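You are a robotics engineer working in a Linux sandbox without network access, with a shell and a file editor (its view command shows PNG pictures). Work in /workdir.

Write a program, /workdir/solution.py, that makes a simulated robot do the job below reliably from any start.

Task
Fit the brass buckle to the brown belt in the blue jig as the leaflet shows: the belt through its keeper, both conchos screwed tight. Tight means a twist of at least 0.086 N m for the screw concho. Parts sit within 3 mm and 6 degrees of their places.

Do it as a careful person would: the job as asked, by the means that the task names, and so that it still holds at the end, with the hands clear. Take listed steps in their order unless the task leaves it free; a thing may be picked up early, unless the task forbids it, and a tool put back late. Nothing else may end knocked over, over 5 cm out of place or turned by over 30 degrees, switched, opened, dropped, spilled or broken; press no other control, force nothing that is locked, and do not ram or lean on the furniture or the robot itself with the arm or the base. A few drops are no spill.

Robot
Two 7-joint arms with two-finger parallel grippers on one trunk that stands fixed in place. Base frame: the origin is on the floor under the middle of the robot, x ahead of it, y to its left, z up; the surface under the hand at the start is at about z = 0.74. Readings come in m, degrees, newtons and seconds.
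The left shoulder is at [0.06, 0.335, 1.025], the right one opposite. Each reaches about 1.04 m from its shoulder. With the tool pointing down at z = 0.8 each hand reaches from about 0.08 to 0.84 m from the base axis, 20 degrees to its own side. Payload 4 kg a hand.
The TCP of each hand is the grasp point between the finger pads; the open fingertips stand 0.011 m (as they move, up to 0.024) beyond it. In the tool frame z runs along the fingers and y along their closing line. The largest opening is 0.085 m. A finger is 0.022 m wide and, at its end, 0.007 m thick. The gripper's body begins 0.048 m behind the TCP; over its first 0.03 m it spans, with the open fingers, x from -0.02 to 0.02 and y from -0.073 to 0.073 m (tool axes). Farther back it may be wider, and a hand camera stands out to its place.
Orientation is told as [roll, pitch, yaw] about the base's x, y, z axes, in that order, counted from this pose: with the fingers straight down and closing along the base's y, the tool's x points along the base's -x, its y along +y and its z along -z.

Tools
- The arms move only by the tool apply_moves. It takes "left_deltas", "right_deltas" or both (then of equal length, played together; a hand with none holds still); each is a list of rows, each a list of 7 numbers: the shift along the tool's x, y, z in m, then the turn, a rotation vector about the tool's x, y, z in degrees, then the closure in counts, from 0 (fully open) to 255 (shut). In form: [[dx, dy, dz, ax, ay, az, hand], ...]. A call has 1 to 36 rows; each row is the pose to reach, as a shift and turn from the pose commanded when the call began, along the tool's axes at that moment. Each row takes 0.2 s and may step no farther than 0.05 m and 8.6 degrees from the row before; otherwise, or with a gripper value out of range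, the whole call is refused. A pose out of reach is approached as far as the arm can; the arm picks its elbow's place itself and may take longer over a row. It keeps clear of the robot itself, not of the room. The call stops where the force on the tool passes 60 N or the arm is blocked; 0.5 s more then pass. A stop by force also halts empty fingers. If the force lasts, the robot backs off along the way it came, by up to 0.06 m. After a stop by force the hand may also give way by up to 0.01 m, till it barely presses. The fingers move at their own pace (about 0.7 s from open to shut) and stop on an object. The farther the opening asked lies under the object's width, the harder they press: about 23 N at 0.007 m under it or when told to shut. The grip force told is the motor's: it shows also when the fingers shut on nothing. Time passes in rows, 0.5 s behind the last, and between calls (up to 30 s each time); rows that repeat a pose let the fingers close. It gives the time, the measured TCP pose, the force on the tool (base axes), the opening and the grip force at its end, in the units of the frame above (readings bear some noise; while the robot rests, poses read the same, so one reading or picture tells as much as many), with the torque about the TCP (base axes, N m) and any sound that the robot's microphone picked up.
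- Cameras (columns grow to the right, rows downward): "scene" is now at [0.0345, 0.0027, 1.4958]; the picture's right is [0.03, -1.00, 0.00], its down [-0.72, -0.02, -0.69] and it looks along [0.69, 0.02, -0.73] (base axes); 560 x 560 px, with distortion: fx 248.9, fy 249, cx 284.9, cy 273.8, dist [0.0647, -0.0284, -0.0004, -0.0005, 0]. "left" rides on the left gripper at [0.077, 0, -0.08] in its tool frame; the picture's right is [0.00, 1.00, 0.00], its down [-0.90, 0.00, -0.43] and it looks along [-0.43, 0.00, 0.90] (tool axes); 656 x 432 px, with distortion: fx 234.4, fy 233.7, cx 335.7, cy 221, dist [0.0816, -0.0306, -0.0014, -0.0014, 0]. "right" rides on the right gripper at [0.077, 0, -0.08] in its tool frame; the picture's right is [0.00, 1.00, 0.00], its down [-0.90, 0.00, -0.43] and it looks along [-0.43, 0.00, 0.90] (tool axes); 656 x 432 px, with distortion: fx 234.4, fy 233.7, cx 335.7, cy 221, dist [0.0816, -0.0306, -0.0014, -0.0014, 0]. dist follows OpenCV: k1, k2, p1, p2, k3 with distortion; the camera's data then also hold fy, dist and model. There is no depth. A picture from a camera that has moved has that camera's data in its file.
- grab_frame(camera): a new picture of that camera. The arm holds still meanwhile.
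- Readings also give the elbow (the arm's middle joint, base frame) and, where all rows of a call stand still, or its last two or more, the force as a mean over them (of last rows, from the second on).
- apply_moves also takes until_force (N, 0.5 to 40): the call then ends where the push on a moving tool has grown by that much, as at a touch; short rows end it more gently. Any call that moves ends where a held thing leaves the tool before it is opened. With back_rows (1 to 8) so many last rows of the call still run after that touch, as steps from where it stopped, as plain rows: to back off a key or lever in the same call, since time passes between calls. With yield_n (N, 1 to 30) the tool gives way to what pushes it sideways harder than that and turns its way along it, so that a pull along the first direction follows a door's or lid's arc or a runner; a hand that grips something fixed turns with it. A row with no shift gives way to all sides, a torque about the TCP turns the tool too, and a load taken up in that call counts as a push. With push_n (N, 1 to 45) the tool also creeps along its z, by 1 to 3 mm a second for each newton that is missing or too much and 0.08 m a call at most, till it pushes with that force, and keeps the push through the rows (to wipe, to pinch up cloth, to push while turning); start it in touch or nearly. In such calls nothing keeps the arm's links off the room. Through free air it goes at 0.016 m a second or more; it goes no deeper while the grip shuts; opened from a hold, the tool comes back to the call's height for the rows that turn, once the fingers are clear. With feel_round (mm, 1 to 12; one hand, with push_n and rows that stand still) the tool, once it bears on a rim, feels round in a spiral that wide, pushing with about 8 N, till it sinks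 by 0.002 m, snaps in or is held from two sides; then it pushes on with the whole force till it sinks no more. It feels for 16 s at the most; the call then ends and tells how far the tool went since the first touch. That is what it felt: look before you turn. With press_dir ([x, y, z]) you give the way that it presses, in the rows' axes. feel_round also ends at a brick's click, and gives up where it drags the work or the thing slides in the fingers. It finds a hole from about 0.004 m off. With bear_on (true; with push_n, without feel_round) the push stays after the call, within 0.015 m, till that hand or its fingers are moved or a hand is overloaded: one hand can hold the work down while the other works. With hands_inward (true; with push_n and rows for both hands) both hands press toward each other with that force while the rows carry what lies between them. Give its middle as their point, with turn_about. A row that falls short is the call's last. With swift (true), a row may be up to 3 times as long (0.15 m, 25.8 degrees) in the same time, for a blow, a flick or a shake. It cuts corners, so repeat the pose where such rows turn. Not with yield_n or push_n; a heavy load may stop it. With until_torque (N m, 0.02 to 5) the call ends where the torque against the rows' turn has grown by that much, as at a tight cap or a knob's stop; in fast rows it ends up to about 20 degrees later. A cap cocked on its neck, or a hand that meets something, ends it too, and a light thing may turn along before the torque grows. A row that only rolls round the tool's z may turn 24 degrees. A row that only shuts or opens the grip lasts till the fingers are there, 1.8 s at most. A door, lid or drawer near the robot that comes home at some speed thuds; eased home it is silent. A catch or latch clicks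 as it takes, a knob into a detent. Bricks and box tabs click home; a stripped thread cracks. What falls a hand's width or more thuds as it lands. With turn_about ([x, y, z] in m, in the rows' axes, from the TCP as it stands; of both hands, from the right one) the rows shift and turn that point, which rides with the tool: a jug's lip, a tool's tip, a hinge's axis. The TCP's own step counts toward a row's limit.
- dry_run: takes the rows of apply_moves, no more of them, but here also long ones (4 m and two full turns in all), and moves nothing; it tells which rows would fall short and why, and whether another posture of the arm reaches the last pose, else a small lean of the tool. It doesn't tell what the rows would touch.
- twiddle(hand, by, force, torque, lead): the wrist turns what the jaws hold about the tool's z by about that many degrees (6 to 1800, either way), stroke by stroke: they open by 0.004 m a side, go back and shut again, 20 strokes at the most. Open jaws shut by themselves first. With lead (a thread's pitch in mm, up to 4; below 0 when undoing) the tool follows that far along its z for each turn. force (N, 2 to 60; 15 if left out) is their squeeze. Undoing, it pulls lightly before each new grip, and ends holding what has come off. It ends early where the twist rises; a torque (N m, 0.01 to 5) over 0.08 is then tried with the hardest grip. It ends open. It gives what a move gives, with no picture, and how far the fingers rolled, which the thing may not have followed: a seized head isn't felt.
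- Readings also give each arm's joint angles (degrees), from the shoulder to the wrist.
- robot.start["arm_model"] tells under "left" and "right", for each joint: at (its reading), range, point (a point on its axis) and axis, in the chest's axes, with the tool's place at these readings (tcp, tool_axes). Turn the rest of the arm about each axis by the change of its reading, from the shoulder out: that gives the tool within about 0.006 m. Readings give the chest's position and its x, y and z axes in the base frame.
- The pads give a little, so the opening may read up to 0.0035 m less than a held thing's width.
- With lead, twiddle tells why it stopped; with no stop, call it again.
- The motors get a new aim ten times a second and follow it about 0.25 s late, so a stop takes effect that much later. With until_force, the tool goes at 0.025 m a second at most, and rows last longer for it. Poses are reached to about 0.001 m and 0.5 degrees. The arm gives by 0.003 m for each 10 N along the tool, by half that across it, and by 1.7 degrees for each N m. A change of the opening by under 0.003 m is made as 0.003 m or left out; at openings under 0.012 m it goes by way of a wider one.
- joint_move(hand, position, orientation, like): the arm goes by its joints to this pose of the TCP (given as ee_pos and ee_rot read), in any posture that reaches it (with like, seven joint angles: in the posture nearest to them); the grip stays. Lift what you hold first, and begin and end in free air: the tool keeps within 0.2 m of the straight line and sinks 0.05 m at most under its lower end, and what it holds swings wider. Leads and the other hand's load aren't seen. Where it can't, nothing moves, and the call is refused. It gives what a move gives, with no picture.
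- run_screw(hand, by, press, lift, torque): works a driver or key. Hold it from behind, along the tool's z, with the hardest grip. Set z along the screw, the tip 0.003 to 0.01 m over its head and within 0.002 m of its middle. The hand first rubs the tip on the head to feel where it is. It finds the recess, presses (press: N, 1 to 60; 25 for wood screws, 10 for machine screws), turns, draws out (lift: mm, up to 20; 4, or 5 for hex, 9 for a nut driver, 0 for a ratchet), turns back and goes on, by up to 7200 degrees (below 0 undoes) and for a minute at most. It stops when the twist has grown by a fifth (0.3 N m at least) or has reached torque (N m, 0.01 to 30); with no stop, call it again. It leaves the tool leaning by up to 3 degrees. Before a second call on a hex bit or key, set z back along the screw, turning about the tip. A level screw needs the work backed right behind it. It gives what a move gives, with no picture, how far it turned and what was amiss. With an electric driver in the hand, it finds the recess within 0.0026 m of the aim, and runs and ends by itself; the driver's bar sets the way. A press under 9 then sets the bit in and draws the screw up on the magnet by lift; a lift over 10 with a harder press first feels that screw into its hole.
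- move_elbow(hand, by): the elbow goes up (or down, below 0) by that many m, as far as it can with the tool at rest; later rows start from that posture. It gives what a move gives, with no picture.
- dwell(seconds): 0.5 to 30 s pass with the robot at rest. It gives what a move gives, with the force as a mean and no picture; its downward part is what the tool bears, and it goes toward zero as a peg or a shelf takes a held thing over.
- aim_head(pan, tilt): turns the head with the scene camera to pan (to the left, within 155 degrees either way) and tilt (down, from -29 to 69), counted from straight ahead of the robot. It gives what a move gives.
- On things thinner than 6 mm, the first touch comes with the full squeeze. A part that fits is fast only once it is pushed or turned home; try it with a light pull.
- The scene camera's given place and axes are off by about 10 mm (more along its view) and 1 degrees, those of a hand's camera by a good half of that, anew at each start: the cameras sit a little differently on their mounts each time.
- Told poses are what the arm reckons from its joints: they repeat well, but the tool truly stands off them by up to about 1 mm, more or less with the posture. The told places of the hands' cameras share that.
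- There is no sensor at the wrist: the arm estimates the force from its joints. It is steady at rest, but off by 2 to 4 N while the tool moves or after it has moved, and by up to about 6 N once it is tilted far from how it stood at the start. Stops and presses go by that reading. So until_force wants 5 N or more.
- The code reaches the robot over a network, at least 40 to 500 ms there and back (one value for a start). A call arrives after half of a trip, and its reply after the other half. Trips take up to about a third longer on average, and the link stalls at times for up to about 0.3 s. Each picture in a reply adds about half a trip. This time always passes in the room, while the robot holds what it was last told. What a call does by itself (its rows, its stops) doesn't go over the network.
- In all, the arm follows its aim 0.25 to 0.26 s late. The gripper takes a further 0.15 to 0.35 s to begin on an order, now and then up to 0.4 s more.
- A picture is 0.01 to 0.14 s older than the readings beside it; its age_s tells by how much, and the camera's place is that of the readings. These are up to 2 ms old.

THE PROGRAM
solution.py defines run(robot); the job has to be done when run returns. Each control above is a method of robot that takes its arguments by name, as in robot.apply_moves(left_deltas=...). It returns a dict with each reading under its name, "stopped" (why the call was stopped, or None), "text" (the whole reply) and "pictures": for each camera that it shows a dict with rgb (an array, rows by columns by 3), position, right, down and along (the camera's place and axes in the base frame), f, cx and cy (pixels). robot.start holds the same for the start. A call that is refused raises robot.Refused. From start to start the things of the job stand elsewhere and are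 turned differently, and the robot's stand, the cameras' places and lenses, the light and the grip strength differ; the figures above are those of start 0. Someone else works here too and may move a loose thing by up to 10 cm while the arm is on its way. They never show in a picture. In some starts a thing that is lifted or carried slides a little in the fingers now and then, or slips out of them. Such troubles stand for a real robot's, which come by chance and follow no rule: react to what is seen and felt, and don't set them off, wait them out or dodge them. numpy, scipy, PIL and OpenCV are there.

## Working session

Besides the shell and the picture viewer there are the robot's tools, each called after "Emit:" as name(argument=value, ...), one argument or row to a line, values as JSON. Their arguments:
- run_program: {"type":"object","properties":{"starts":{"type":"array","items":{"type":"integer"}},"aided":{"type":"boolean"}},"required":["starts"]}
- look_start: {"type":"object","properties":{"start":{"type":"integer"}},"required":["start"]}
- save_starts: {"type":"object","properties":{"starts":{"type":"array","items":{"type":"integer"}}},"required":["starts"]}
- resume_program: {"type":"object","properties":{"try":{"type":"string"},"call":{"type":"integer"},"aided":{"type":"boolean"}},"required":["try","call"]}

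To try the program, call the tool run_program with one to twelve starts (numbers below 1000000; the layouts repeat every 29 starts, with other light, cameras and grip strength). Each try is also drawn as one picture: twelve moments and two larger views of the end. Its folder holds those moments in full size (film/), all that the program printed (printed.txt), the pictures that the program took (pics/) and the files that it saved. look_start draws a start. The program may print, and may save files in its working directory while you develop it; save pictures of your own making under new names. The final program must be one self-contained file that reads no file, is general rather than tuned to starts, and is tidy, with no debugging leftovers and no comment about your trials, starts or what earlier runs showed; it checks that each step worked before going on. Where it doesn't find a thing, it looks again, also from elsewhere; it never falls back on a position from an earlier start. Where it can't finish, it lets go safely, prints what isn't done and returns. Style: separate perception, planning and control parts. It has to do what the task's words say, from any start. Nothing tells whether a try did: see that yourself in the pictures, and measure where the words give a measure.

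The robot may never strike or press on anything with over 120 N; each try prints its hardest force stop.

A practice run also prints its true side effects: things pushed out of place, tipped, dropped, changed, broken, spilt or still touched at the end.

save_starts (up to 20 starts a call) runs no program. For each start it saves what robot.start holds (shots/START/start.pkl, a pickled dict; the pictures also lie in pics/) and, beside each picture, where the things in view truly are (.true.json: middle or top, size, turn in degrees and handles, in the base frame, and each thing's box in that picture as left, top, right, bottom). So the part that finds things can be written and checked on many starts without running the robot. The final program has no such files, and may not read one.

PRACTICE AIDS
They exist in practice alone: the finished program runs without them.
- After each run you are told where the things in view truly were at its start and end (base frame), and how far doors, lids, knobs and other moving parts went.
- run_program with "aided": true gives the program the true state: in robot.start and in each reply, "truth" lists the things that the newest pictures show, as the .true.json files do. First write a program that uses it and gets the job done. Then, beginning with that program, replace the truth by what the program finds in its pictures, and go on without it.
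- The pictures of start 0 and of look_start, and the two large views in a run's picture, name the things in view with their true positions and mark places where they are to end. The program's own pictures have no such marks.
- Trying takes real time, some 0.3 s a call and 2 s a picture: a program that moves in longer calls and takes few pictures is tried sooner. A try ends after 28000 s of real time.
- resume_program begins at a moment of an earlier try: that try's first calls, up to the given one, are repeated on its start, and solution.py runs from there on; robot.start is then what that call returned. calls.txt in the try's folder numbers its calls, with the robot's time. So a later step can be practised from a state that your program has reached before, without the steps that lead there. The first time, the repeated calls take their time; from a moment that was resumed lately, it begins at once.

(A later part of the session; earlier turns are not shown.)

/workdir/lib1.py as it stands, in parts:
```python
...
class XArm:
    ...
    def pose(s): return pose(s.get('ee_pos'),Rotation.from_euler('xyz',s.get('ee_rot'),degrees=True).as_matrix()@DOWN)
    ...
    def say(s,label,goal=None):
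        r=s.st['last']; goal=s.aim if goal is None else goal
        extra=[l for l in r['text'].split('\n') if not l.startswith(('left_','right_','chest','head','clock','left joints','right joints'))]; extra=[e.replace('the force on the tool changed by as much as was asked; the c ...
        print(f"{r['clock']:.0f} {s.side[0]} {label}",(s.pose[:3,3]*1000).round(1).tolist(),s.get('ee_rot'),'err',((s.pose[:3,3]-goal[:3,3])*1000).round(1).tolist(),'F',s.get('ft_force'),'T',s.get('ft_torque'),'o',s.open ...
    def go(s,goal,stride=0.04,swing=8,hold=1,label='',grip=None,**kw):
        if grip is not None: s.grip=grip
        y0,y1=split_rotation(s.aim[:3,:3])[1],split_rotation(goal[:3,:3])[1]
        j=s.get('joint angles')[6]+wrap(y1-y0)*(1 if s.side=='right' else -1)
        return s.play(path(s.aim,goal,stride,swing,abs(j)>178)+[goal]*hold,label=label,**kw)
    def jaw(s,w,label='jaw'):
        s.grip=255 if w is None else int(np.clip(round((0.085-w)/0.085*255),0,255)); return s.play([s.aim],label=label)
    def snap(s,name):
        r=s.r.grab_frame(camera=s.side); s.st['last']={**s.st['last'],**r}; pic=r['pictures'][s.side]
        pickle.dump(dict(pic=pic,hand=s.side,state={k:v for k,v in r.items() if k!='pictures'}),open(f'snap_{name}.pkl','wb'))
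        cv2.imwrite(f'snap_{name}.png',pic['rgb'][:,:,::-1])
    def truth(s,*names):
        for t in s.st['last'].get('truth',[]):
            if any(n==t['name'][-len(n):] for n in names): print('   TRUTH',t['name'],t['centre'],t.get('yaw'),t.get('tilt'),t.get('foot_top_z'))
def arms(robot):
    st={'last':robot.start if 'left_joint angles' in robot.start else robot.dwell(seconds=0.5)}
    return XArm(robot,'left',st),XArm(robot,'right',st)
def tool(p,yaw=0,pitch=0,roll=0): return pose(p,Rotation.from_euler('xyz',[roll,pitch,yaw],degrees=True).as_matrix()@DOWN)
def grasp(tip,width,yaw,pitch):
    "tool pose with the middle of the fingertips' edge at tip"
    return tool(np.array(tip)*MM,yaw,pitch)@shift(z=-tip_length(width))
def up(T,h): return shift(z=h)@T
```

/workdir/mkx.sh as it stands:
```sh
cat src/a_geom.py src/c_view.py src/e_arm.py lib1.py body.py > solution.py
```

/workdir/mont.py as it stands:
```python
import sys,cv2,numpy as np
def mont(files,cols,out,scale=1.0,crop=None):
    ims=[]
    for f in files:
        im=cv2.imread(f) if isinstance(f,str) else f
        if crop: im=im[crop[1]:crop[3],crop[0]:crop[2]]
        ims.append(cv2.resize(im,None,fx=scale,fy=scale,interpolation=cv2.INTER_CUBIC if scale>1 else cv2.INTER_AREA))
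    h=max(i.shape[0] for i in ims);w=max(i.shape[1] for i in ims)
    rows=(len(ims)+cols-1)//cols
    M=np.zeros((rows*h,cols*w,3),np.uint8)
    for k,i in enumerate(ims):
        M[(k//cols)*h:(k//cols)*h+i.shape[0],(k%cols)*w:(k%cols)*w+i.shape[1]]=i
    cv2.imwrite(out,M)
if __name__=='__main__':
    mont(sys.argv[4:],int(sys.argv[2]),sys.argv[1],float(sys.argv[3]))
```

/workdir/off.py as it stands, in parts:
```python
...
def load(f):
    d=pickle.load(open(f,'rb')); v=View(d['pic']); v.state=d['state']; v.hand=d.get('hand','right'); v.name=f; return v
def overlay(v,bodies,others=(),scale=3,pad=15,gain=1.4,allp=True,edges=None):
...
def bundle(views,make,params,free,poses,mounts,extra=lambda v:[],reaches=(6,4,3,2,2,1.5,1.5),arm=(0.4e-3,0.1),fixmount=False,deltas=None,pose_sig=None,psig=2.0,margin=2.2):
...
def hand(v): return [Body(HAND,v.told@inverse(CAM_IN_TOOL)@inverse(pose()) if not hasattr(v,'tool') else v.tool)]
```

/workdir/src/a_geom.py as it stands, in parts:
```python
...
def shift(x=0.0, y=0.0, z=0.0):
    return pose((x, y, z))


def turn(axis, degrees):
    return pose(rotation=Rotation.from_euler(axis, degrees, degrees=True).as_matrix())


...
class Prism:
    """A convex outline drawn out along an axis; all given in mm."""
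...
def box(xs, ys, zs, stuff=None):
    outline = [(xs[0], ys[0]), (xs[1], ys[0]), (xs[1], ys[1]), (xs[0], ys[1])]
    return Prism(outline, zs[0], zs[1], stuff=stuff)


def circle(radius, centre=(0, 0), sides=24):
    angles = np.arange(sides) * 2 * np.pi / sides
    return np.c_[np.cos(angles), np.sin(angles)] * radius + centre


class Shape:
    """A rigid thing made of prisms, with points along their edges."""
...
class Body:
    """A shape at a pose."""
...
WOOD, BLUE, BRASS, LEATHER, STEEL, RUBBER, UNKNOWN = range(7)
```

View /workdir/v/h.png

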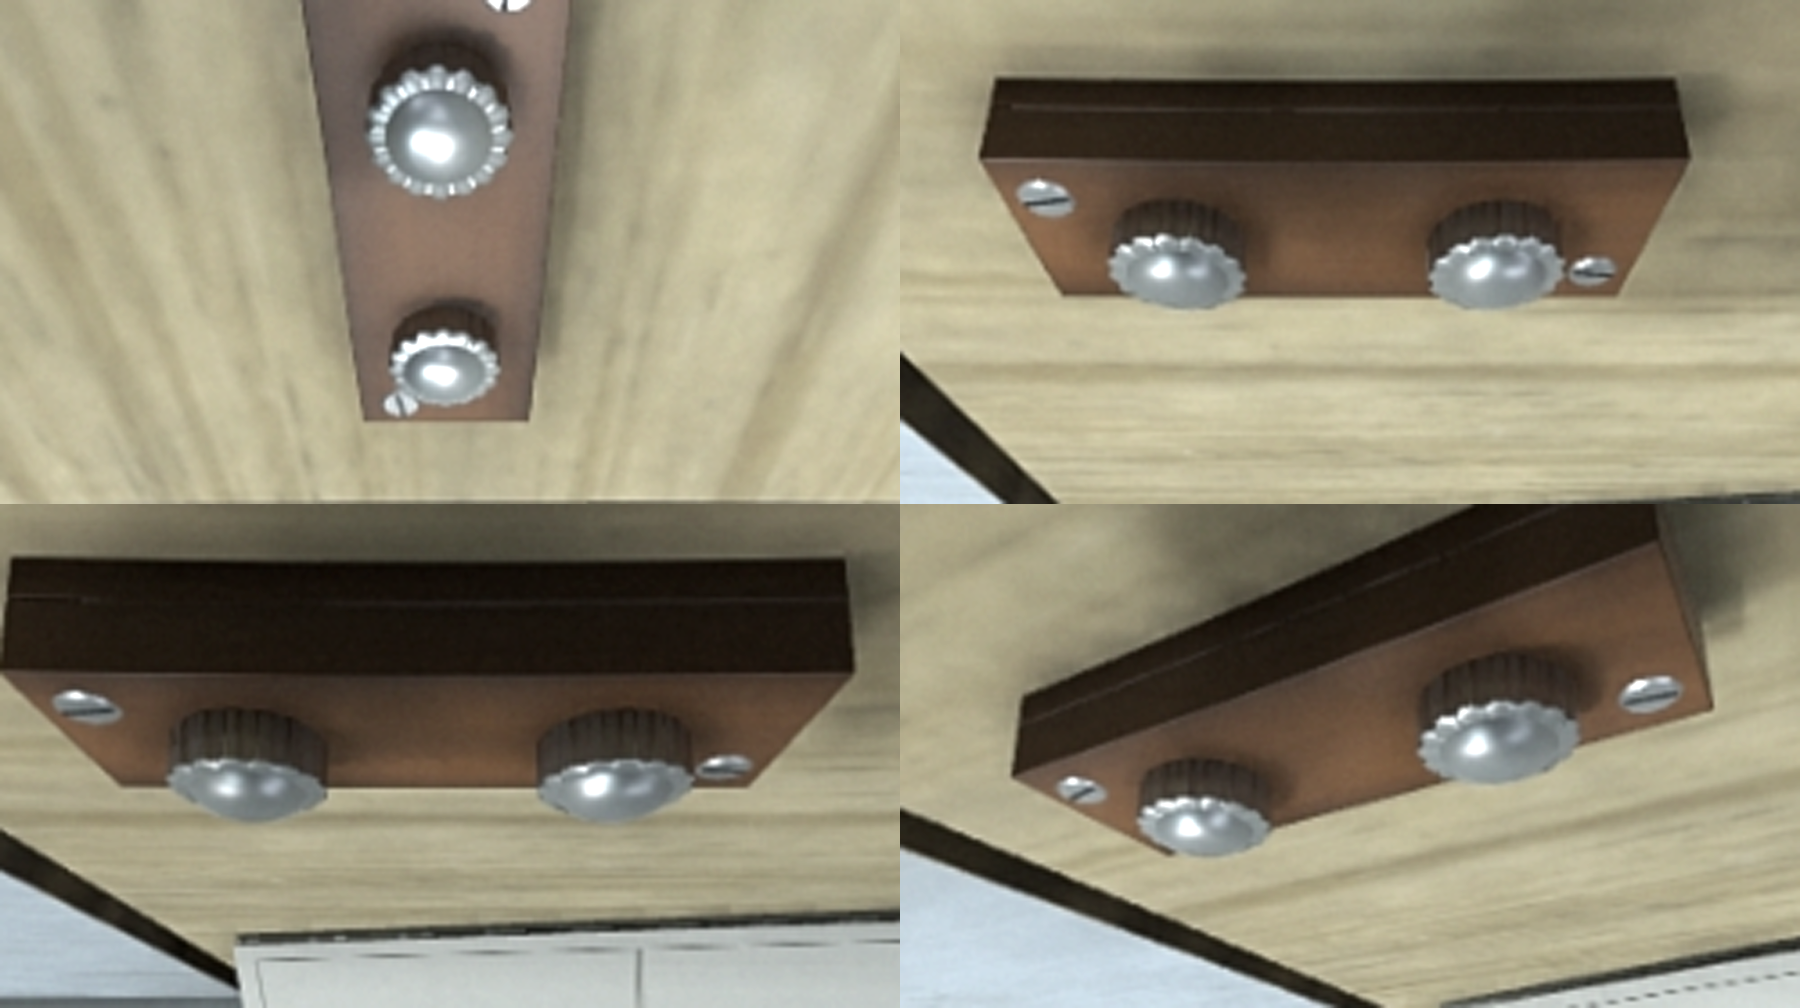

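```bash
cd /workdir && cat > fithold.py <<'E'
from off import *
def holder(p):
    g=type('P',(),p)
    pr=[box((-g.l,g.l),(-g.w,g.w),(0,g.z))]
    for s in (1,-1):
        pr.append(Prism(circle(g.r,(s*g.x,0),24),g.z,g.rz,stuff=STEEL))
        pr.append(Prism(circle(g.sr,(s*g.sx,s*g.sy),12),g.z,g.z+0.5,stuff=STEEL))
    return Shape(LEATHER,pr,spacing=1e-3)
PH=dict(l=52,w=18,z=16,r=11,x=26,rz=24,sr=4,sx=45,sy=11)
if __name__=='__main__':
    P,poses,mounts=pickle.load(open('jig.pkl','rb'))
    V=[]
    for f in sorted(glob.glob('runs/009_start0/snap_h*.pkl'))+['runs/008_start0/snap_c0.pkl']: v=load(f); v.key='0r'; v.pkey='a'; V.append(v)
    ps={'a':poses['0r']@shift(0.24)}
    print(poses['0r'])
    bundle(V[:-1],holder,PH,list(PH),ps,mounts,extra=hand,fixmount=True,reaches=(6,6,4,4,3,3,2,2,1.5),pose_sig=[.01,.01,.00001,1e-6,1e-6,.1])
    mont([overlay(V[i],[Body(holder(PH),ps['a'])],hand(V[i]),scale=3.5) for i in (3,5,6,7)],2,'v/m.png')
E
python3 fithold.py
```

```text
[[ 6.44083183e-04  9.99999793e-01  3.18998981e-09  7.04451676e-01]
 [-9.99999793e-01  6.44083183e-04  6.28547731e-09  1.58025907e-03]
 [ 6.28342139e-09 -3.19403751e-09  1.00000000e+00  7.40000009e-01]
 [ 0.00000000e+00  0.00000000e+00  0.00000000e+00  1.00000000e+00]]
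6 median 1.565 2685
6 median 0.212 2774
4 median 0.184 2637
4 median 0.174 2712
3 median 0.189 3254
3 median 0.163 3256
2 median 0.149 3086
2 median 0.148 3086
1.5 median 0.141 3009
l=51.94(0.07)  w=18.97(0.03)  z=15.54(0.05)  r=10.44(0.04)  x=25.94(0.06)  rz=22.98(0.09)  sr=6.72(0.19)  sx=45.15(0.28)  sy=10.47(0.23)
mount 0r [3.03 0.86 5.8 ] [ 0.583 -0.215  0.085]
pose a [ 0.7047 -0.2401  0.74  ] -89.99 0.0
```

View /workdir/v/m.png

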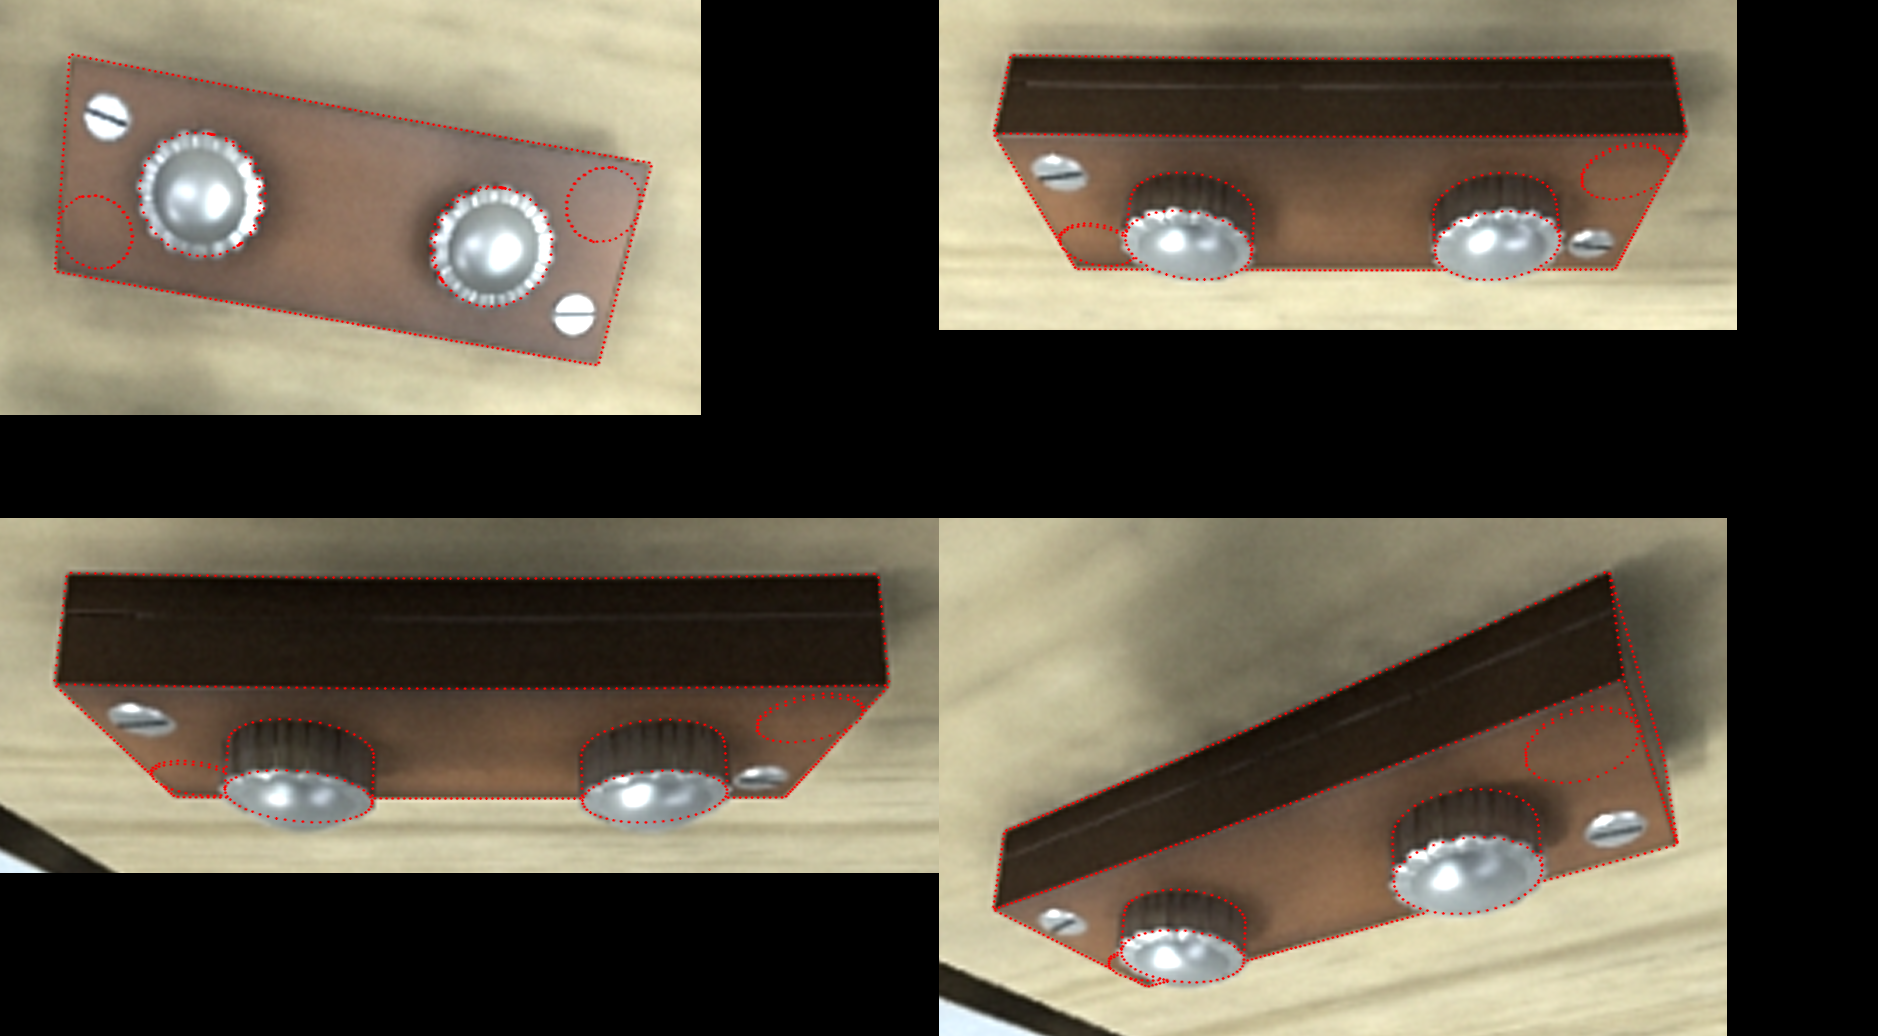

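```bash
cd /workdir && cat > body.py <<'E'
def run(robot):
    L,R=arms(robot)
    L.go(tool([0.64,0.13,0.85],75,-25))
    C=shift(0.7047,-0.2140,0.74)
    G=grasp([0,0,17.3],0.022,0,0)
    Z=turn('z',-170)
    R.go(up(C@Z@G,0.11),grip=140); R.go(up(C@Z@G,0.03)); R.snap('c0')
    R.go(C@Z@G,stride=0.01); R.jaw(None); R.snap('c1')
    R.go(up(C@Z@G,0.02),stride=0.004); R.snap('c2'); R.truth('concho')
    R.go(up(C@Z@G,0.11)); 
    H=shift(0.7050,-0.0015,0.74)@turn('z',-150)@G
    R.go(up(shift(-0.02)@H,0.10)); R.go(up(H,0.03),stride=0.015); R.snap('c3'); R.truth('concho'); L.snap('c3l')
    R.go(up(H,0.021),stride=0.004); R.snap('c4'); R.truth('concho'); L.snap('c4l')
    R.go(up(H,0.005),stride=0.001,until_force=5); R.snap('c5'); R.truth('concho','strap','buckle'); L.snap('c5l')
    for k in range(8):
        r=R.st['last']=robot.twiddle(hand='right',by=180,force=15,torque=0.1,lead=1.0); R.say('tw'); L.snap(f't{k}l'); L.truth('concho')
        if k==0: print(r['text'])
E
sh mkx.sh
```

```text
(no output)
```

Emit:
resume_program(
  try="runs/008_start0",
  call=75,
  aided=true,
)

```text
start 0: the program ran to its end; ended at 145 s after 36 calls; force stops 0; side effects: none; picture: runs/010_start0/film.png
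truly, at the start (base frame, m): brass buckle middle [0.561, 0.2, 0.744], turned -167.0 degrees; belt keeper middle [0.662, 0.275, 0.747], turned 11.0 degrees; drilled belt strap middle [0.511, -0.033, 0.773], turned -110.0 degrees; screw concho middle [0.705, -0.214, 0.758], turned -90.0 degrees; screw concho middle [0.705, -0.266, 0.758], turned -90.0 degrees; brass buckle prong middle [0.604, 0.21, 0.751], turned to -0.0 degrees (shut 0.0, open 75.0)
truly, at the end (base frame, m): brass buckle middle [0.705, 0.052, 0.764], turned -90.0 degrees; belt keeper middle [0.705, -0.039, 0.769], turned 90.0 degrees; drilled belt strap middle [0.704, -0.055, 0.797], turned -91.0 degrees; screw concho middle [0.713, 0.004, 0.776], turned -74.0 degrees; screw concho middle [0.705, -0.266, 0.758], turned -90.0 degrees; brass buckle prong middle [0.705, 0.097, 0.771], turned to -0.0 degrees (shut 0.0, open 75.0); buckle leaflet middle [0.982, -0.102, 0.873], turned -79.0 degrees; drive punch middle [0.77, 0.423, 0.782], turned -90.0 degrees; drive punch middle [0.77, 0.459, 0.782], turned -90.0 degrees; drive punch middle [0.77, 0.495, 0.782], turned -90.0 degrees; stop pin middle [0.68, 0.545, 0.761], turned -90.0 degrees; drive punch middle [0.77, 0.531, 0.782], turned -90.0 degrees
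truly, parts that move: brass buckle prong turns from 0 (shut) to 75 (open) degrees: -0 at the start, -0 to -0 on the way, -0 at the end
66, 0.758] -90.0 0 [0.749, 0.767]
133 r tw [715.6, -38.6, 806.5] [-0.7, -3.4, -69.7] err [10.6, -37.1, 5.2] F [0.3, 1.0, 1.6] T [-0.17, -0.06, -0.22] o 0.0 19.2 the right forearm leant on something, up to 6 N hardest press of base, trunk or arm so far: 49 N stops so far: 1 fingers rolled: 0.0 strokes: 0 stopped: the jaws are shut, and hold nothing
   TRUTH screw concho [0.713, 0.004, 0.776] -74.0 37 [0.76, 0.791]
   TRUTH screw concho [0.705, -0.266, 0.758] -90.0 0 [0.749, 0.767]
135 r tw [715.6, -38.7, 806.6] [-0.7, -3.4, -69.7] err [10.6, -37.2, 5.3] F [0.2, 1.0, 1.6] T [-0.16, -0.07, -0.23] o 0.0 19.1 hardest press of base, trunk or arm so far: 49 N stops so far: 1 fingers rolled: 0.0 strokes: 0 stopped: the jaws are shut, and hold nothing
   TRUTH screw concho [0.713, 0.004, 0.776] -74.0 37 [0.76, 0.791]
   TRUTH screw concho [0.705, -0.266, 0.758] -90.0 0 [0.749, 0.767]
138 r tw [715.6, -38.7, 806.6] [-0.7, -3.4, -69.7] err [10.6, -37.2, 5.3] F [0.2, 1.0, 1.6] T [-0.16, -0.05, -0.23] o 0.0 18.6 hardest press of base, trunk or arm so far: 49 N stops so far: 1 fingers rolled: 0.0 strokes: 0 stopped: the jaws are shut, and hold nothing
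   TRUTH screw concho [0.713, 0.004, 0.776] -74.0 37 [0.76, 0.791]
   TRUTH screw concho [0.705, -0.266, 0.758] -90.0 0 [0.749, 0.767]
140 r tw [715.6, -38.7, 806.6] [-0.7, -3.4, -69.7] err [10.6, -37.2, 5.3] F [0.2, 1.0, 1.6] T [-0.16, -0.06, -0.24] o 0.0 19.1 hardest press of base, trunk or arm so far: 49 N stops so far: 1 fingers rolled: 0.0 strokes: 0 stopped: the jaws are shut, and hold nothing
   TRUTH screw concho [0.713, 0.004, 0.776] -74.0 37 [0.76, 0.791]
   TRUTH screw concho [0.705, -0.266, 0.758] -90.0 0 [0.749, 0.767]
142 r tw [715.6, -38.7, 806.6] [-0.7, -3.4, -69.7] err [10.6, -37.2, 5.3] F [0.3, 1.0, 1.6] T [-0.18, -0.05, -0.24] o 0.0 18.1 hardest press of base, trunk or arm so far: 49 N stops so far: 1 fingers rolled: 0.0 strokes: 0 stopped: the jaws are shut, and hold nothing
   TRUTH screw concho [0.713, 0.004, 0.776] -74.0 37 [0.76, 0.791]
   TRUTH screw concho [0.705, -0.266, 0.758] -90.0 0 [0.749, 0.767]
145 r tw [715.6, -38.7, 806.6] [-0.7, -3.4, -69.7] err [10.6, -37.2, 5.3] F [0.3, 1.0, 1.6] T [-0.17, -0.06, -0.23] o 0.0 18.6 hardest press of base, trunk or arm so far: 49 N stops so far: 1 fingers rolled: 0.0 strokes: 0 stopped: the jaws are shut, and hold nothing
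   TRUTH screw concho [0.713, 0.004, 0.776] -74.0 37 [0.76, 0.791]
   TRUTH screw concho [0.705, -0.266, 0.758] -90.0 0 [0.749, 0.767]
```

```bash
cd /workdir && cut -c1-420 runs/010_start0/printed.txt | head -70
```

```text
100 l  [640.0, 130.0, 850.0] [0.2, -25.0, 74.9] err [0.0, 0.0, 0.0] F [0.2, 1.0, 0.1] T [-0.18, 0.05, -0.17] o 0.0488 0.1
104 r  [704.0, -213.5, 891.8] [0.3, 0.0, -170.0] err [-0.7, 0.5, 0.2] F [-0.2, 0.3, 0.4] T [-0.08, 0.0, -0.07] o 0.0387 0.1
105 r  [703.7, -213.5, 811.3] [0.3, -0.1, -169.9] err [-1.0, 0.5, -0.3] F [1.4, 1.1, 1.0] T [-0.13, 0.1, -0.13] o 0.0387 0.0
107 r  [703.7, -213.8, 781.7] [0.3, 0.0, -169.9] err [-1.0, 0.2, 0.1] F [1.1, 0.9, 0.6] T [-0.11, 0.09, -0.14] o 0.0387 0.0
109 r jaw [703.7, -213.9, 781.8] [0.3, 0.0, -169.9] err [-1.0, 0.1, 0.2] F [1.0, 0.9, 0.7] T [-0.12, 0.07, -0.14] o 0.0216 22.6
111 r  [704.0, -213.8, 801.6] [0.3, 0.0, -170.0] err [-0.7, 0.2, -0.0] F [-0.1, 0.0, 0.3] T [0.02, -0.02, -0.27] o 0.0216 23.0
   TRUTH screw concho [0.705, -0.214, 0.778] -90.0 0 [0.769, 0.787]
   TRUTH screw concho [0.705, -0.266, 0.758] -90.0 0 [0.749, 0.767]
112 r  [704.0, -213.3, 891.3] [0.3, 0.0, -170.0] err [-0.7, 0.7, -0.3] F [0.6, 0.8, 0.1] T [-0.13, 0.09, -0.05] o 0.0216 22.7
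114 r  [687.0, -26.1, 882.6] [0.5, -0.1, -152.3] err [2.0, -24.6, 1.0] F [0.3, -0.3, 0.8] T [-0.06, -0.03, -0.08] o 0.0216 22.7 right hand out of reach, approached as far as the arm can: row 6 (row 6: the arm would meet the other arm; short by 0.025 m and 2.0 degrees)
118 r  [706.3, -27.1, 812.7] [0.3, 0.0, -152.3] err [1.3, -25.6, 1.1] F [0.3, 0.7, 1.8] T [-0.08, -0.1, -0.18] o 0.0216 22.2
   TRUTH screw concho [0.708, -0.027, 0.789] -73.0 0 [0.78, 0.798]
   TRUTH screw concho [0.705, -0.266, 0.758] -90.0 0 [0.749, 0.767]
119 r  [706.3, -26.6, 803.5] [0.2, -0.1, -152.3] err [1.3, -25.1, 0.9] F [0.3, 0.9, 1.4] T [-0.04, -0.09, -0.09] o 0.0216 23.2
   TRUTH screw concho [0.707, -0.027, 0.78] -73.0 0 [0.771, 0.789]
   TRUTH screw concho [0.705, -0.266, 0.758] -90.0 0 [0.749, 0.767]
122 r  [706.4, -26.7, 801.3] [0.3, -0.1, -152.3] err [1.4, -25.2, 14.7] F [0.9, 0.5, 2.3] T [-0.04, 0.01, -0.08] o 0.0216 22.8 stopped in row 7 (right hand): force
   TRUTH brass buckle [0.705, 0.052, 0.764] -90.0 0 [0.76, 0.769]
   TRUTH drilled belt strap [0.706, -0.029, 0.797] -90.0 0 [0.764, 0.83]
   TRUTH screw concho [0.708, -0.027, 0.778] -73.0 0 [0.769, 0.787]
   TRUTH screw concho [0.705, -0.266, 0.758] -90.0 0 [0.749, 0.767]
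129 r tw [707.2, -30.9, 798.2] [-1.3, -0.8, -68.1] err [2.2, -29.4, -3.1] F [1.2, -0.6, -0.8] T [0.02, 0.05, -0.06] o 0.0328 0.1 the right forearm leant on something, up to 62 N hardest press of base, trunk or arm so far: 49 N stops so far: 1 stopped: the arm was blocked (forearm on the other arm); the commanded pose is now the measured one fingers rolled: 0.0 strokes: 0
   TRUTH screw concho [0.704, -0.022, 0.774] -53.0 25 [0.759, 0.789]
   TRUTH screw concho [0.705, -0.266, 0.758] -90.0 0 [0.749, 0.767]
clock: 128.6
left_ee_pos: [0.6405, 0.1225, 0.8558]
left_ee_rot: [-1.1, -25.2, 74.7]
left_ft_force: [-2.0, 2.5, 1.8]
left_ft_torque: [-0.49, -0.21, -0.2]
left_opening: 0.0488
left_gripper_force: 0.0
left_joint angles: [32.3, 55.5, 1.8, 58.3, 24.0, 73.8, 66.1]
left_elbow: [0.3559, 0.1491, 1.2629]
right_ee_pos: [0.7072, -0.0309, 0.7982]
right_ee_rot: [-1.3, -0.8, -68.1]
right_ft_force: [1.2, -0.6, -0.8]
right_ft_torque: [0.02, 0.05, -0.06]
right_opening: 0.0328
right_gripper_force: 0.1
right_joint angles: [20.5, 77.6, -36.6, 18.6, 36.2, 88.7, 80.4]
right_elbow: [0.447, -0.1929, 1.119]
the right forearm leant on something, up to 62 N
chest position: [0.0, 0.0001, 1.0247]
chest axes: [[1.0, 0.0, 0.0], [0.0, 1.0, 0.0001], [0.0, -0.0001, 1.0]]
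head pan, tilt: [1.7, 46.5]
hardest press of base, trunk or arm so far: 49 N
stops so far: 1
stopped: the arm was blocked (forearm on the other arm); the commanded pose is now the measured one
fingers rolled: 0.0
strokes: 0
131 r tw [715.1, -40.1, 805.8] [-1.0, -3.5, -69.9] err [10.1, -38.6, 4.5] F [-0.4, 1.8, 2.2] T [-0.3, -0.13, -0.21] o 0.0 18.6 the right forearm leant on something, up to 30 N hardest press of base, trunk or arm so far: 49 N stops so far: 1 fingers rolled: 0.0 strokes: 0 stopped: the grip shut on nothing
   TRUTH screw concho [0.713, 0.004, 0.776] -74.0 37 [0.76, 0.791]
   TRUTH screw concho [0.705, -0.266, 0.758] -90.0 0 [0.749, 0.767]
133 r tw [715.6, -38.6, 806.5] [-0.7, -3.4, -69.7] err [10.6, -37.1, 5.2] F [0.3, 1.0, 1.6] T [-0.17, -0.06, -0.22] o 0.0 19.2 the right forearm leant on something, up to 6 N hardest press of base, trunk or arm so far: 49 N stops so far: 1 fingers rolled: 0.0 strokes: 0 stopped: the jaws are shut, and hold nothing
   TRUTH screw concho [0.713, 0.004, 0.776] -74.0 37 [0.76, 0.791]
   TRUTH screw concho [0.705, -0.266, 0.758] -90.0 0 [0.749, 0.767]
135 r tw [715.6, -38.7, 806.6] [-0.7, -3.4, -69.7] err [10.6, -37.2, 5.3] F [0.2, 1.0, 1.6] T [-0.16, -0.07, -0.23] o 0.0 19.1 hardest press of base, trunk or arm so far: 49 N stops so far: 1 fingers rolled: 0.0 strokes: 0 stopped: the jaws are shut, and hold nothing
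   TRUTH screw concho [0.713, 0.004, 0.776] -74.0 37 [0.76, 0.791]
   TRUTH screw concho [0.705, -0.266, 0.758] -90.0 0 [0.749, 0.767]
138 r tw [715.6, -38.7, 806.6] [-0.7, -3.4, -69.7] err [10.6, -37.2, 5.3] F [0.2, 1.0, 1.6] T [-0.16, -0.05, -0.23] o 0.0 18.6 hardest press of base, trunk or arm so far: 49 N stops so far: 1 fingers rolled: 0.0 strokes: 0 stopped: the jaws are shut, and hold nothing
   TRUTH screw concho [0.713, 0.004, 0.776] -74.0 37 [0.76, 0.791]
   TRUTH screw concho [0.705, -0.266, 0.758] -90.0 0 [0.749, 0.767]
140 r tw [715.6, -38.7, 806.6] [-0.7, -3.4, -69.7] err [10.6, -37.2, 5.3] F [0.2, 1.0, 1.6] T [-0.16, -0.06, -0.24] o 0.0 19.1 hardest press of base, trunk or arm so far: 49 N stops so far: 1 fingers rolled: 0.0 strokes: 0 stopped: the jaws are shut, and hold nothing
   TRUTH screw concho [0.713, 0.004, 0.776] -74.0 37 [0.76, 0.791]
   TRUTH screw concho [0.705, -0.266, 0.758] -90.0 0 [0.749, 0.767]
142 r tw [715.6, -38.7, 806.6] [-0.7, -3.4, -69.7] err [10.6, -37.2, 5.3] F [0.3, 1.0, 1.6] T [-0.18, -0.05, -0.24] o 0.0 18.1 hardest press of base, trunk or arm so far: 49 N stops so far: 1 fingers rolled: 0.0 strokes: 0 stopped: the jaws are shut, and hold nothing
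   TRUTH screw concho [0.713, 0.004, 0.776] -74.0 37 [0.76, 0.791]
   TRUTH screw concho [0.705, -0.266, 0.758] -90.0 0 [0.749, 0.767]
145 r tw [715.6, -38.7, 806.6] [-0.7, -3.4, -69.7] err [10.6, -37.2, 5.3] F [0.3, 1.0, 1.6] T [-0.17, -0.06, -0.23] o 0.0 18.6 hardest press of base, trunk or arm so far: 49 N stops so far: 1 fingers rolled: 0.0 strokes: 0 stopped: the jaws are shut, and hold nothing
   TRUTH screw concho [0.713, 0.004, 0.776] -74.0 37 [0.76, 0.791]
```

View /workdir/runs/010_start0/film.png

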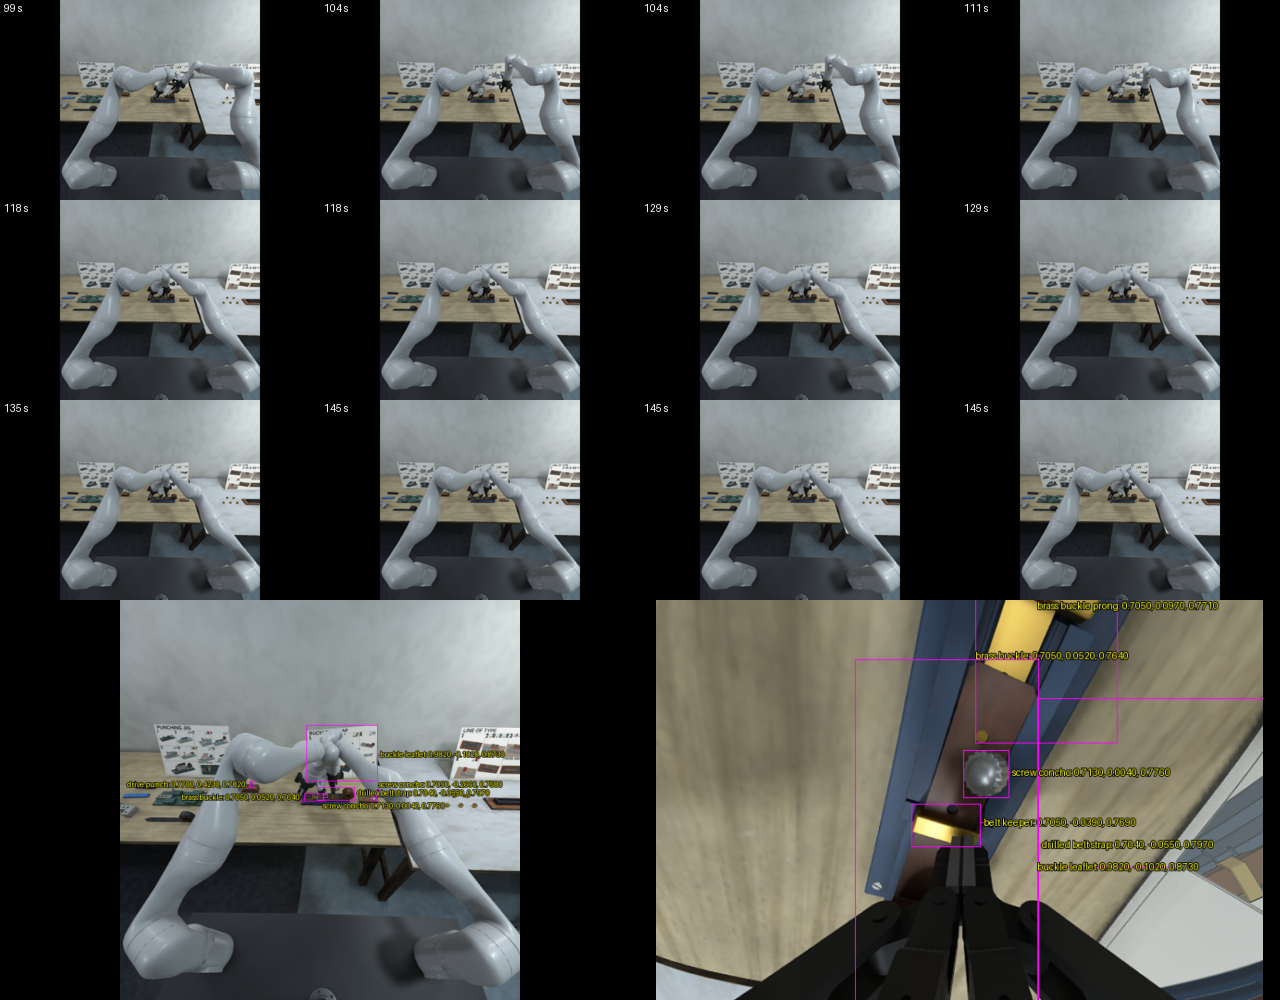

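```bash
cd /workdir && cat > body.py <<'E'
def run(robot):
    L,R=arms(robot)
    L.go(tool([0.58,0.2,0.92],60,0)); L.go(tool([0.45,0.42,1.0],60,0))
    C=shift(0.7047,-0.2140,0.74)
    G=grasp([0,0,17.3],0.022,0,0)
    Z=turn('z',-170)
    R.go(up(C@Z@G,0.11),grip=140); R.go(up(C@Z@G,0.03)); R.snap('c0')
    R.go(C@Z@G,stride=0.01); R.jaw(None); R.snap('c1')
    R.go(up(C@Z@G,0.02),stride=0.004); R.snap('c2'); R.truth('concho')
    R.go(up(C@Z@G,0.11)); 
    H=shift(0.7040,-0.0015,0.74)@turn('z',-150)@G
    R.go(up(shift(-0.025)@H,0.09)); R.go(up(H,0.03),stride=0.015); R.snap('c3'); R.truth('concho')
    R.go(up(H,0.021),stride=0.004); R.snap('c4'); R.truth('concho')
    if np.linalg.norm(R.pose[:3,3]-R.aim[:3,3])>0.002: return
    R.go(up(H,0.005),stride=0.001,until_force=5); R.snap('c5'); R.truth('concho','strap','buckle')
    for k in range(8):
        r=R.st['last']=robot.twiddle(hand='right',by=180,force=15,torque=0.1,lead=1.0); R.say('tw'); R.snap(f't{k}'); R.truth('concho')
        if r['stopped']: break
E
sh mkx.sh
```

```text
(no output)
```

Emit:
resume_program(
  try="runs/008_start0",
  call=75,
  aided=true,
)

```text
start 0: the program ran to its end; ended at 273 s after 34 calls; force stops 0; side effects: none; picture: runs/011_start0/film.png
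truly, at the start (base frame, m): brass buckle middle [0.561, 0.2, 0.744], turned -167.0 degrees; belt keeper middle [0.662, 0.275, 0.747], turned 11.0 degrees; drilled belt strap middle [0.511, -0.033, 0.773], turned -110.0 degrees; screw concho middle [0.705, -0.214, 0.758], turned -90.0 degrees; screw concho middle [0.705, -0.266, 0.758], turned -90.0 degrees; brass buckle prong middle [0.604, 0.21, 0.751], turned to -0.0 degrees (shut 0.0, open 75.0)
truly, at the end (base frame, m): brass buckle middle [0.705, 0.052, 0.765], turned -90.0 degrees; belt keeper middle [0.705, -0.038, 0.769], turned 91.0 degrees; drilled belt strap middle [0.706, -0.03, 0.797], turned -89.0 degrees; screw concho middle [0.705, -0.002, 0.77], turned 52.0 degrees; screw concho middle [0.705, -0.266, 0.758], turned -90.0 degrees; brass buckle prong middle [0.706, 0.097, 0.771], turned to -0.0 degrees (shut 0.0, open 75.0); buckle leaflet middle [0.982, -0.102, 0.873], turned -79.0 degrees; thumb nut middle [0.605, 0.475, 0.747], turned -90.0 degrees; thumb nut middle [0.605, 0.55, 0.747], turned -90.0 degrees; stop pin middle [0.68, 0.545, 0.761], turned -90.0 degrees; drive punch middle [0.77, 0.423, 0.782], turned -90.0 degrees; drive punch middle [0.77, 0.459, 0.782], turned -90.0 degrees; drive punch middle [0.77, 0.495, 0.782], turned -90.0 degrees; drive punch middle [0.77, 0.531, 0.782], turned -90.0 degrees; drive punch middle [0.77, 0.567, 0.782], turned -90.0 degrees
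truly, parts that move: brass buckle prong turns from 0 (shut) to 75 (open) degrees: -0 at the start, -0 to -0 on the way, -0 at the end
 0 [0.763, 0.782]
   TRUTH screw concho [0.705, -0.266, 0.758] -90.0 0 [0.749, 0.767]
142 r tw [704.2, -1.6, 795.5] [0.1, -0.4, -150.5] err [0.2, -0.1, -0.4] F [0.3, 0.2, 0.5] T [-0.02, -0.01, -0.1] o 0.0328 0.0 fingers rolled: 180.0 strokes: 3
   TRUTH screw concho [0.705, -0.002, 0.772] 109.0 0 [0.763, 0.781]
   TRUTH screw concho [0.705, -0.266, 0.758] -90.0 0 [0.749, 0.767]
162 r tw [704.6, -2.0, 795.6] [0.2, -0.3, -150.3] err [0.6, -0.5, -0.3] F [0.6, 1.3, 0.0] T [-0.23, 0.07, -0.18] o 0.0328 0.1 fingers rolled: 180.0 strokes: 3
   TRUTH screw concho [0.705, -0.002, 0.772] -71.0 0 [0.763, 0.781]
   TRUTH screw concho [0.705, -0.266, 0.758] -90.0 0 [0.749, 0.767]
181 r tw [704.3, -2.4, 795.4] [0.4, -0.3, -150.2] err [0.3, -0.9, -0.5] F [0.1, 0.5, 1.6] T [-0.02, -0.01, -0.04] o 0.0328 0.0 fingers rolled: 180.0 strokes: 3
   TRUTH screw concho [0.705, -0.002, 0.771] 110.0 0 [0.762, 0.781]
   TRUTH screw concho [0.705, -0.266, 0.758] -90.0 0 [0.749, 0.767]
200 r tw [704.6, -2.2, 795.3] [0.4, -0.5, -150.4] err [0.6, -0.7, -0.6] F [0.7, 1.6, 0.7] T [-0.29, 0.22, -0.1] o 0.0328 0.1 fingers rolled: 180.0 strokes: 3
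   TRUTH screw concho [0.705, -0.002, 0.771] -71.0 0 [0.762, 0.78]
   TRUTH screw concho [0.705, -0.266, 0.758] -90.0 0 [0.749, 0.767]
220 r tw [705.7, -1.8, 795.0] [0.7, -0.4, -150.5] err [1.7, -0.3, -0.9] F [-0.1, -0.9, 1.5] T [0.09, -0.06, -0.09] o 0.0328 0.0 fingers rolled: 180.0 strokes: 3
   TRUTH screw concho [0.705, -0.003, 0.771] 109.0 0 [0.761, 0.78]
   TRUTH screw concho [0.705, -0.266, 0.758] -90.0 0 [0.749, 0.767]
240 r tw [705.3, -1.3, 794.6] [0.8, -0.4, -150.8] err [1.3, 0.2, -1.3] F [0.4, 0.9, 0.8] T [-0.09, 0.1, -0.18] o 0.0328 0.1 fingers rolled: 180.0 strokes: 3
   TRUTH screw concho [0.705, -0.002, 0.77] -71.0 0 [0.761, 0.779]
   TRUTH screw concho [0.705, -0.266, 0.758] -90.0 0 [0.749, 0.767]
258 r tw [704.4, -1.2, 795.2] [0.8, -0.4, -150.5] err [0.4, 0.3, -0.7] F [1.1, -0.2, 1.3] T [-0.04, 0.11, -0.04] o 0.0328 0.0 fingers rolled: 180.0 strokes: 3
   TRUTH screw concho [0.705, -0.002, 0.77] 109.0 0 [0.761, 0.779]
   TRUTH screw concho [0.705, -0.266, 0.758] -90.0 0 [0.749, 0.767]
273 r tw [704.0, -1.6, 795.0] [1.0, -0.6, -144.3] err [0.0, -0.1, -0.9] F [0.4, 1.2, 1.2] T [-0.2, -0.05, -0.12] o 0.0324 0.1 fingers rolled: 42.0 strokes: 2 stopped: the twist at the wrist rose to the torque asked for
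   TRUTH screw concho [0.705, -0.002, 0.77] 52.0 0 [0.761, 0.779]
   TRUTH screw concho [0.705, -0.266, 0.758] -90.0 0 [0.749, 0.767]
```

```bash
cd /workdir && cut -c1-420 runs/011_start0/printed.txt | grep -v -- '-0.266' | tail -32; tail -22 runs/011_start0/calls.txt
```

```text
107 r  [704.0, -212.9, 892.1] [0.3, 0.1, -170.1] err [-0.7, 1.1, 0.5] F [-0.4, 1.4, 1.4] T [-0.21, -0.05, -0.25] o 0.0387 0.0
108 r  [704.1, -213.6, 811.5] [0.3, 0.0, -170.0] err [-0.6, 0.4, -0.1] F [0.8, -0.4, 1.3] T [0.07, 0.09, -0.12] o 0.0387 0.0
110 r  [704.0, -214.0, 781.5] [0.3, 0.0, -170.0] err [-0.7, 0.0, -0.1] F [0.9, 0.0, 1.5] T [0.04, 0.05, -0.01] o 0.0387 0.1
111 r jaw [704.0, -214.1, 781.5] [0.3, 0.1, -170.0] err [-0.7, -0.1, -0.1] F [1.0, -0.1, 1.5] T [0.03, 0.05, -0.01] o 0.0216 22.5
114 r  [704.7, -213.7, 801.5] [0.3, 0.1, -170.0] err [0.0, 0.3, -0.1] F [1.4, -0.5, -0.7] T [0.08, 0.15, -0.22] o 0.0216 22.7
   TRUTH screw concho [0.705, -0.214, 0.778] -90.0 0 [0.769, 0.787]
115 r  [704.3, -213.5, 891.5] [0.3, 0.0, -170.1] err [-0.4, 0.5, -0.1] F [1.6, 1.0, 0.6] T [-0.11, 0.19, -0.11] o 0.0216 22.4
117 r  [678.5, -0.9, 870.9] [0.1, -0.1, -150.1] err [-0.5, 0.6, -0.7] F [0.4, 0.7, 0.6] T [-0.1, -0.04, -0.16] o 0.0216 23.2
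119 r  [704.1, -1.3, 810.7] [0.2, -0.1, -150.2] err [0.1, 0.2, -0.9] F [0.5, 0.3, 1.9] T [-0.11, -0.01, -0.12] o 0.0216 22.6
   TRUTH screw concho [0.705, -0.001, 0.788] -70.0 0 [0.778, 0.797]
121 r  [703.9, -1.0, 802.9] [0.2, 0.0, -150.2] err [-0.1, 0.5, 0.3] F [1.1, 0.2, 0.8] T [-0.06, 0.11, -0.08] o 0.0216 23.2
   TRUTH screw concho [0.704, -0.001, 0.779] -70.0 0 [0.77, 0.788]
124 r  [703.9, -1.6, 795.9] [0.2, -0.1, -150.2] err [-0.1, -0.1, 9.3] F [1.6, -0.4, 1.3] T [-0.07, 0.09, -0.06] o 0.0216 22.8 stopped in row 11 (right hand): force
   TRUTH brass buckle [0.705, 0.052, 0.764] -90.0 0 [0.76, 0.769]
   TRUTH drilled belt strap [0.705, -0.03, 0.797] -90.0 0 [0.764, 0.83]
   TRUTH screw concho [0.705, -0.002, 0.773] -70.0 0 [0.763, 0.782]
142 r tw [704.2, -1.6, 795.5] [0.1, -0.4, -150.5] err [0.2, -0.1, -0.4] F [0.3, 0.2, 0.5] T [-0.02, -0.01, -0.1] o 0.0328 0.0 fingers rolled: 180.0 strokes: 3
   TRUTH screw concho [0.705, -0.002, 0.772] 109.0 0 [0.763, 0.781]
162 r tw [704.6, -2.0, 795.6] [0.2, -0.3, -150.3] err [0.6, -0.5, -0.3] F [0.6, 1.3, 0.0] T [-0.23, 0.07, -0.18] o 0.0328 0.1 fingers rolled: 180.0 strokes: 3
   TRUTH screw concho [0.705, -0.002, 0.772] -71.0 0 [0.763, 0.781]
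181 r tw [704.3, -2.4, 795.4] [0.4, -0.3, -150.2] err [0.3, -0.9, -0.5] F [0.1, 0.5, 1.6] T [-0.02, -0.01, -0.04] o 0.0328 0.0 fingers rolled: 180.0 strokes: 3
   TRUTH screw concho [0.705, -0.002, 0.771] 110.0 0 [0.762, 0.781]
200 r tw [704.6, -2.2, 795.3] [0.4, -0.5, -150.4] err [0.6, -0.7, -0.6] F [0.7, 1.6, 0.7] T [-0.29, 0.22, -0.1] o 0.0328 0.1 fingers rolled: 180.0 strokes: 3
   TRUTH screw concho [0.705, -0.002, 0.771] -71.0 0 [0.762, 0.78]
220 r tw [705.7, -1.8, 795.0] [0.7, -0.4, -150.5] err [1.7, -0.3, -0.9] F [-0.1, -0.9, 1.5] T [0.09, -0.06, -0.09] o 0.0328 0.0 fingers rolled: 180.0 strokes: 3
   TRUTH screw concho [0.705, -0.003, 0.771] 109.0 0 [0.761, 0.78]
240 r tw [705.3, -1.3, 794.6] [0.8, -0.4, -150.8] err [1.3, 0.2, -1.3] F [0.4, 0.9, 0.8] T [-0.09, 0.1, -0.18] o 0.0328 0.1 fingers rolled: 180.0 strokes: 3
   TRUTH screw concho [0.705, -0.002, 0.77] -71.0 0 [0.761, 0.779]
258 r tw [704.4, -1.2, 795.2] [0.8, -0.4, -150.5] err [0.4, 0.3, -0.7] F [1.1, -0.2, 1.3] T [-0.04, 0.11, -0.04] o 0.0328 0.0 fingers rolled: 180.0 strokes: 3
   TRUTH screw concho [0.705, -0.002, 0.77] 109.0 0 [0.761, 0.779]
273 r tw [704.0, -1.6, 795.0] [1.0, -0.6, -144.3] err [0.0, -0.1, -0.9] F [0.4, 1.2, 1.2] T [-0.2, -0.05, -0.12] o 0.0324 0.1 fingers rolled: 42.0 strokes: 2 stopped: the twist at the wrist rose to the torque asked for
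   TRUTH screw concho [0.705, -0.002, 0.77] 52.0 0 [0.761, 0.779]
88 119.0 s apply_moves
89 119.2 s grab_frame
90 120.7 s apply_moves
91 120.8 s grab_frame
92 123.8 s apply_moves
93 123.9 s grab_frame
94 142.3 s twiddle
95 142.5 s grab_frame
96 161.8 s twiddle
97 161.9 s grab_frame
98 181.3 s twiddle
99 181.4 s grab_frame
100 200.5 s twiddle
101 200.7 s grab_frame
102 220.1 s twiddle
103 220.2 s grab_frame
104 239.6 s twiddle
105 239.7 s grab_frame
106 258.4 s twiddle
107 258.6 s grab_frame
108 273.1 s twiddle
109 273.2 s grab_frame
```

```bash
cd /workdir && cat > body.py <<'E'
def run(robot):
    L,R=arms(robot)
    G=grasp([0,0,29.3],0.022,0,0)
    def at(y): return shift(0.7045,-0.0016,0.74)@turn('z',y)@G
    R.go(at(-60),grip=156); R.jaw(None); R.snap('a'); 
    for y in [-70,-80,-90,-95,-100,-105,-110,-115,-120,-125,-130,-135,-140,-145,-150,-160,-170,-185,-200]:
        R.go(at(y),hold=3); R.snap('b'); print('    ',[ (t['yaw'],t['foot_top_z']) for t in R.st['last']['truth'] if 'concho' in t['name'] and t['centre'][1]>-0.1])
    R.jaw(0.033); R.snap('c'); R.truth('concho','strap','buckle')
E
sh mkx.sh
```

```text
(no output)
```

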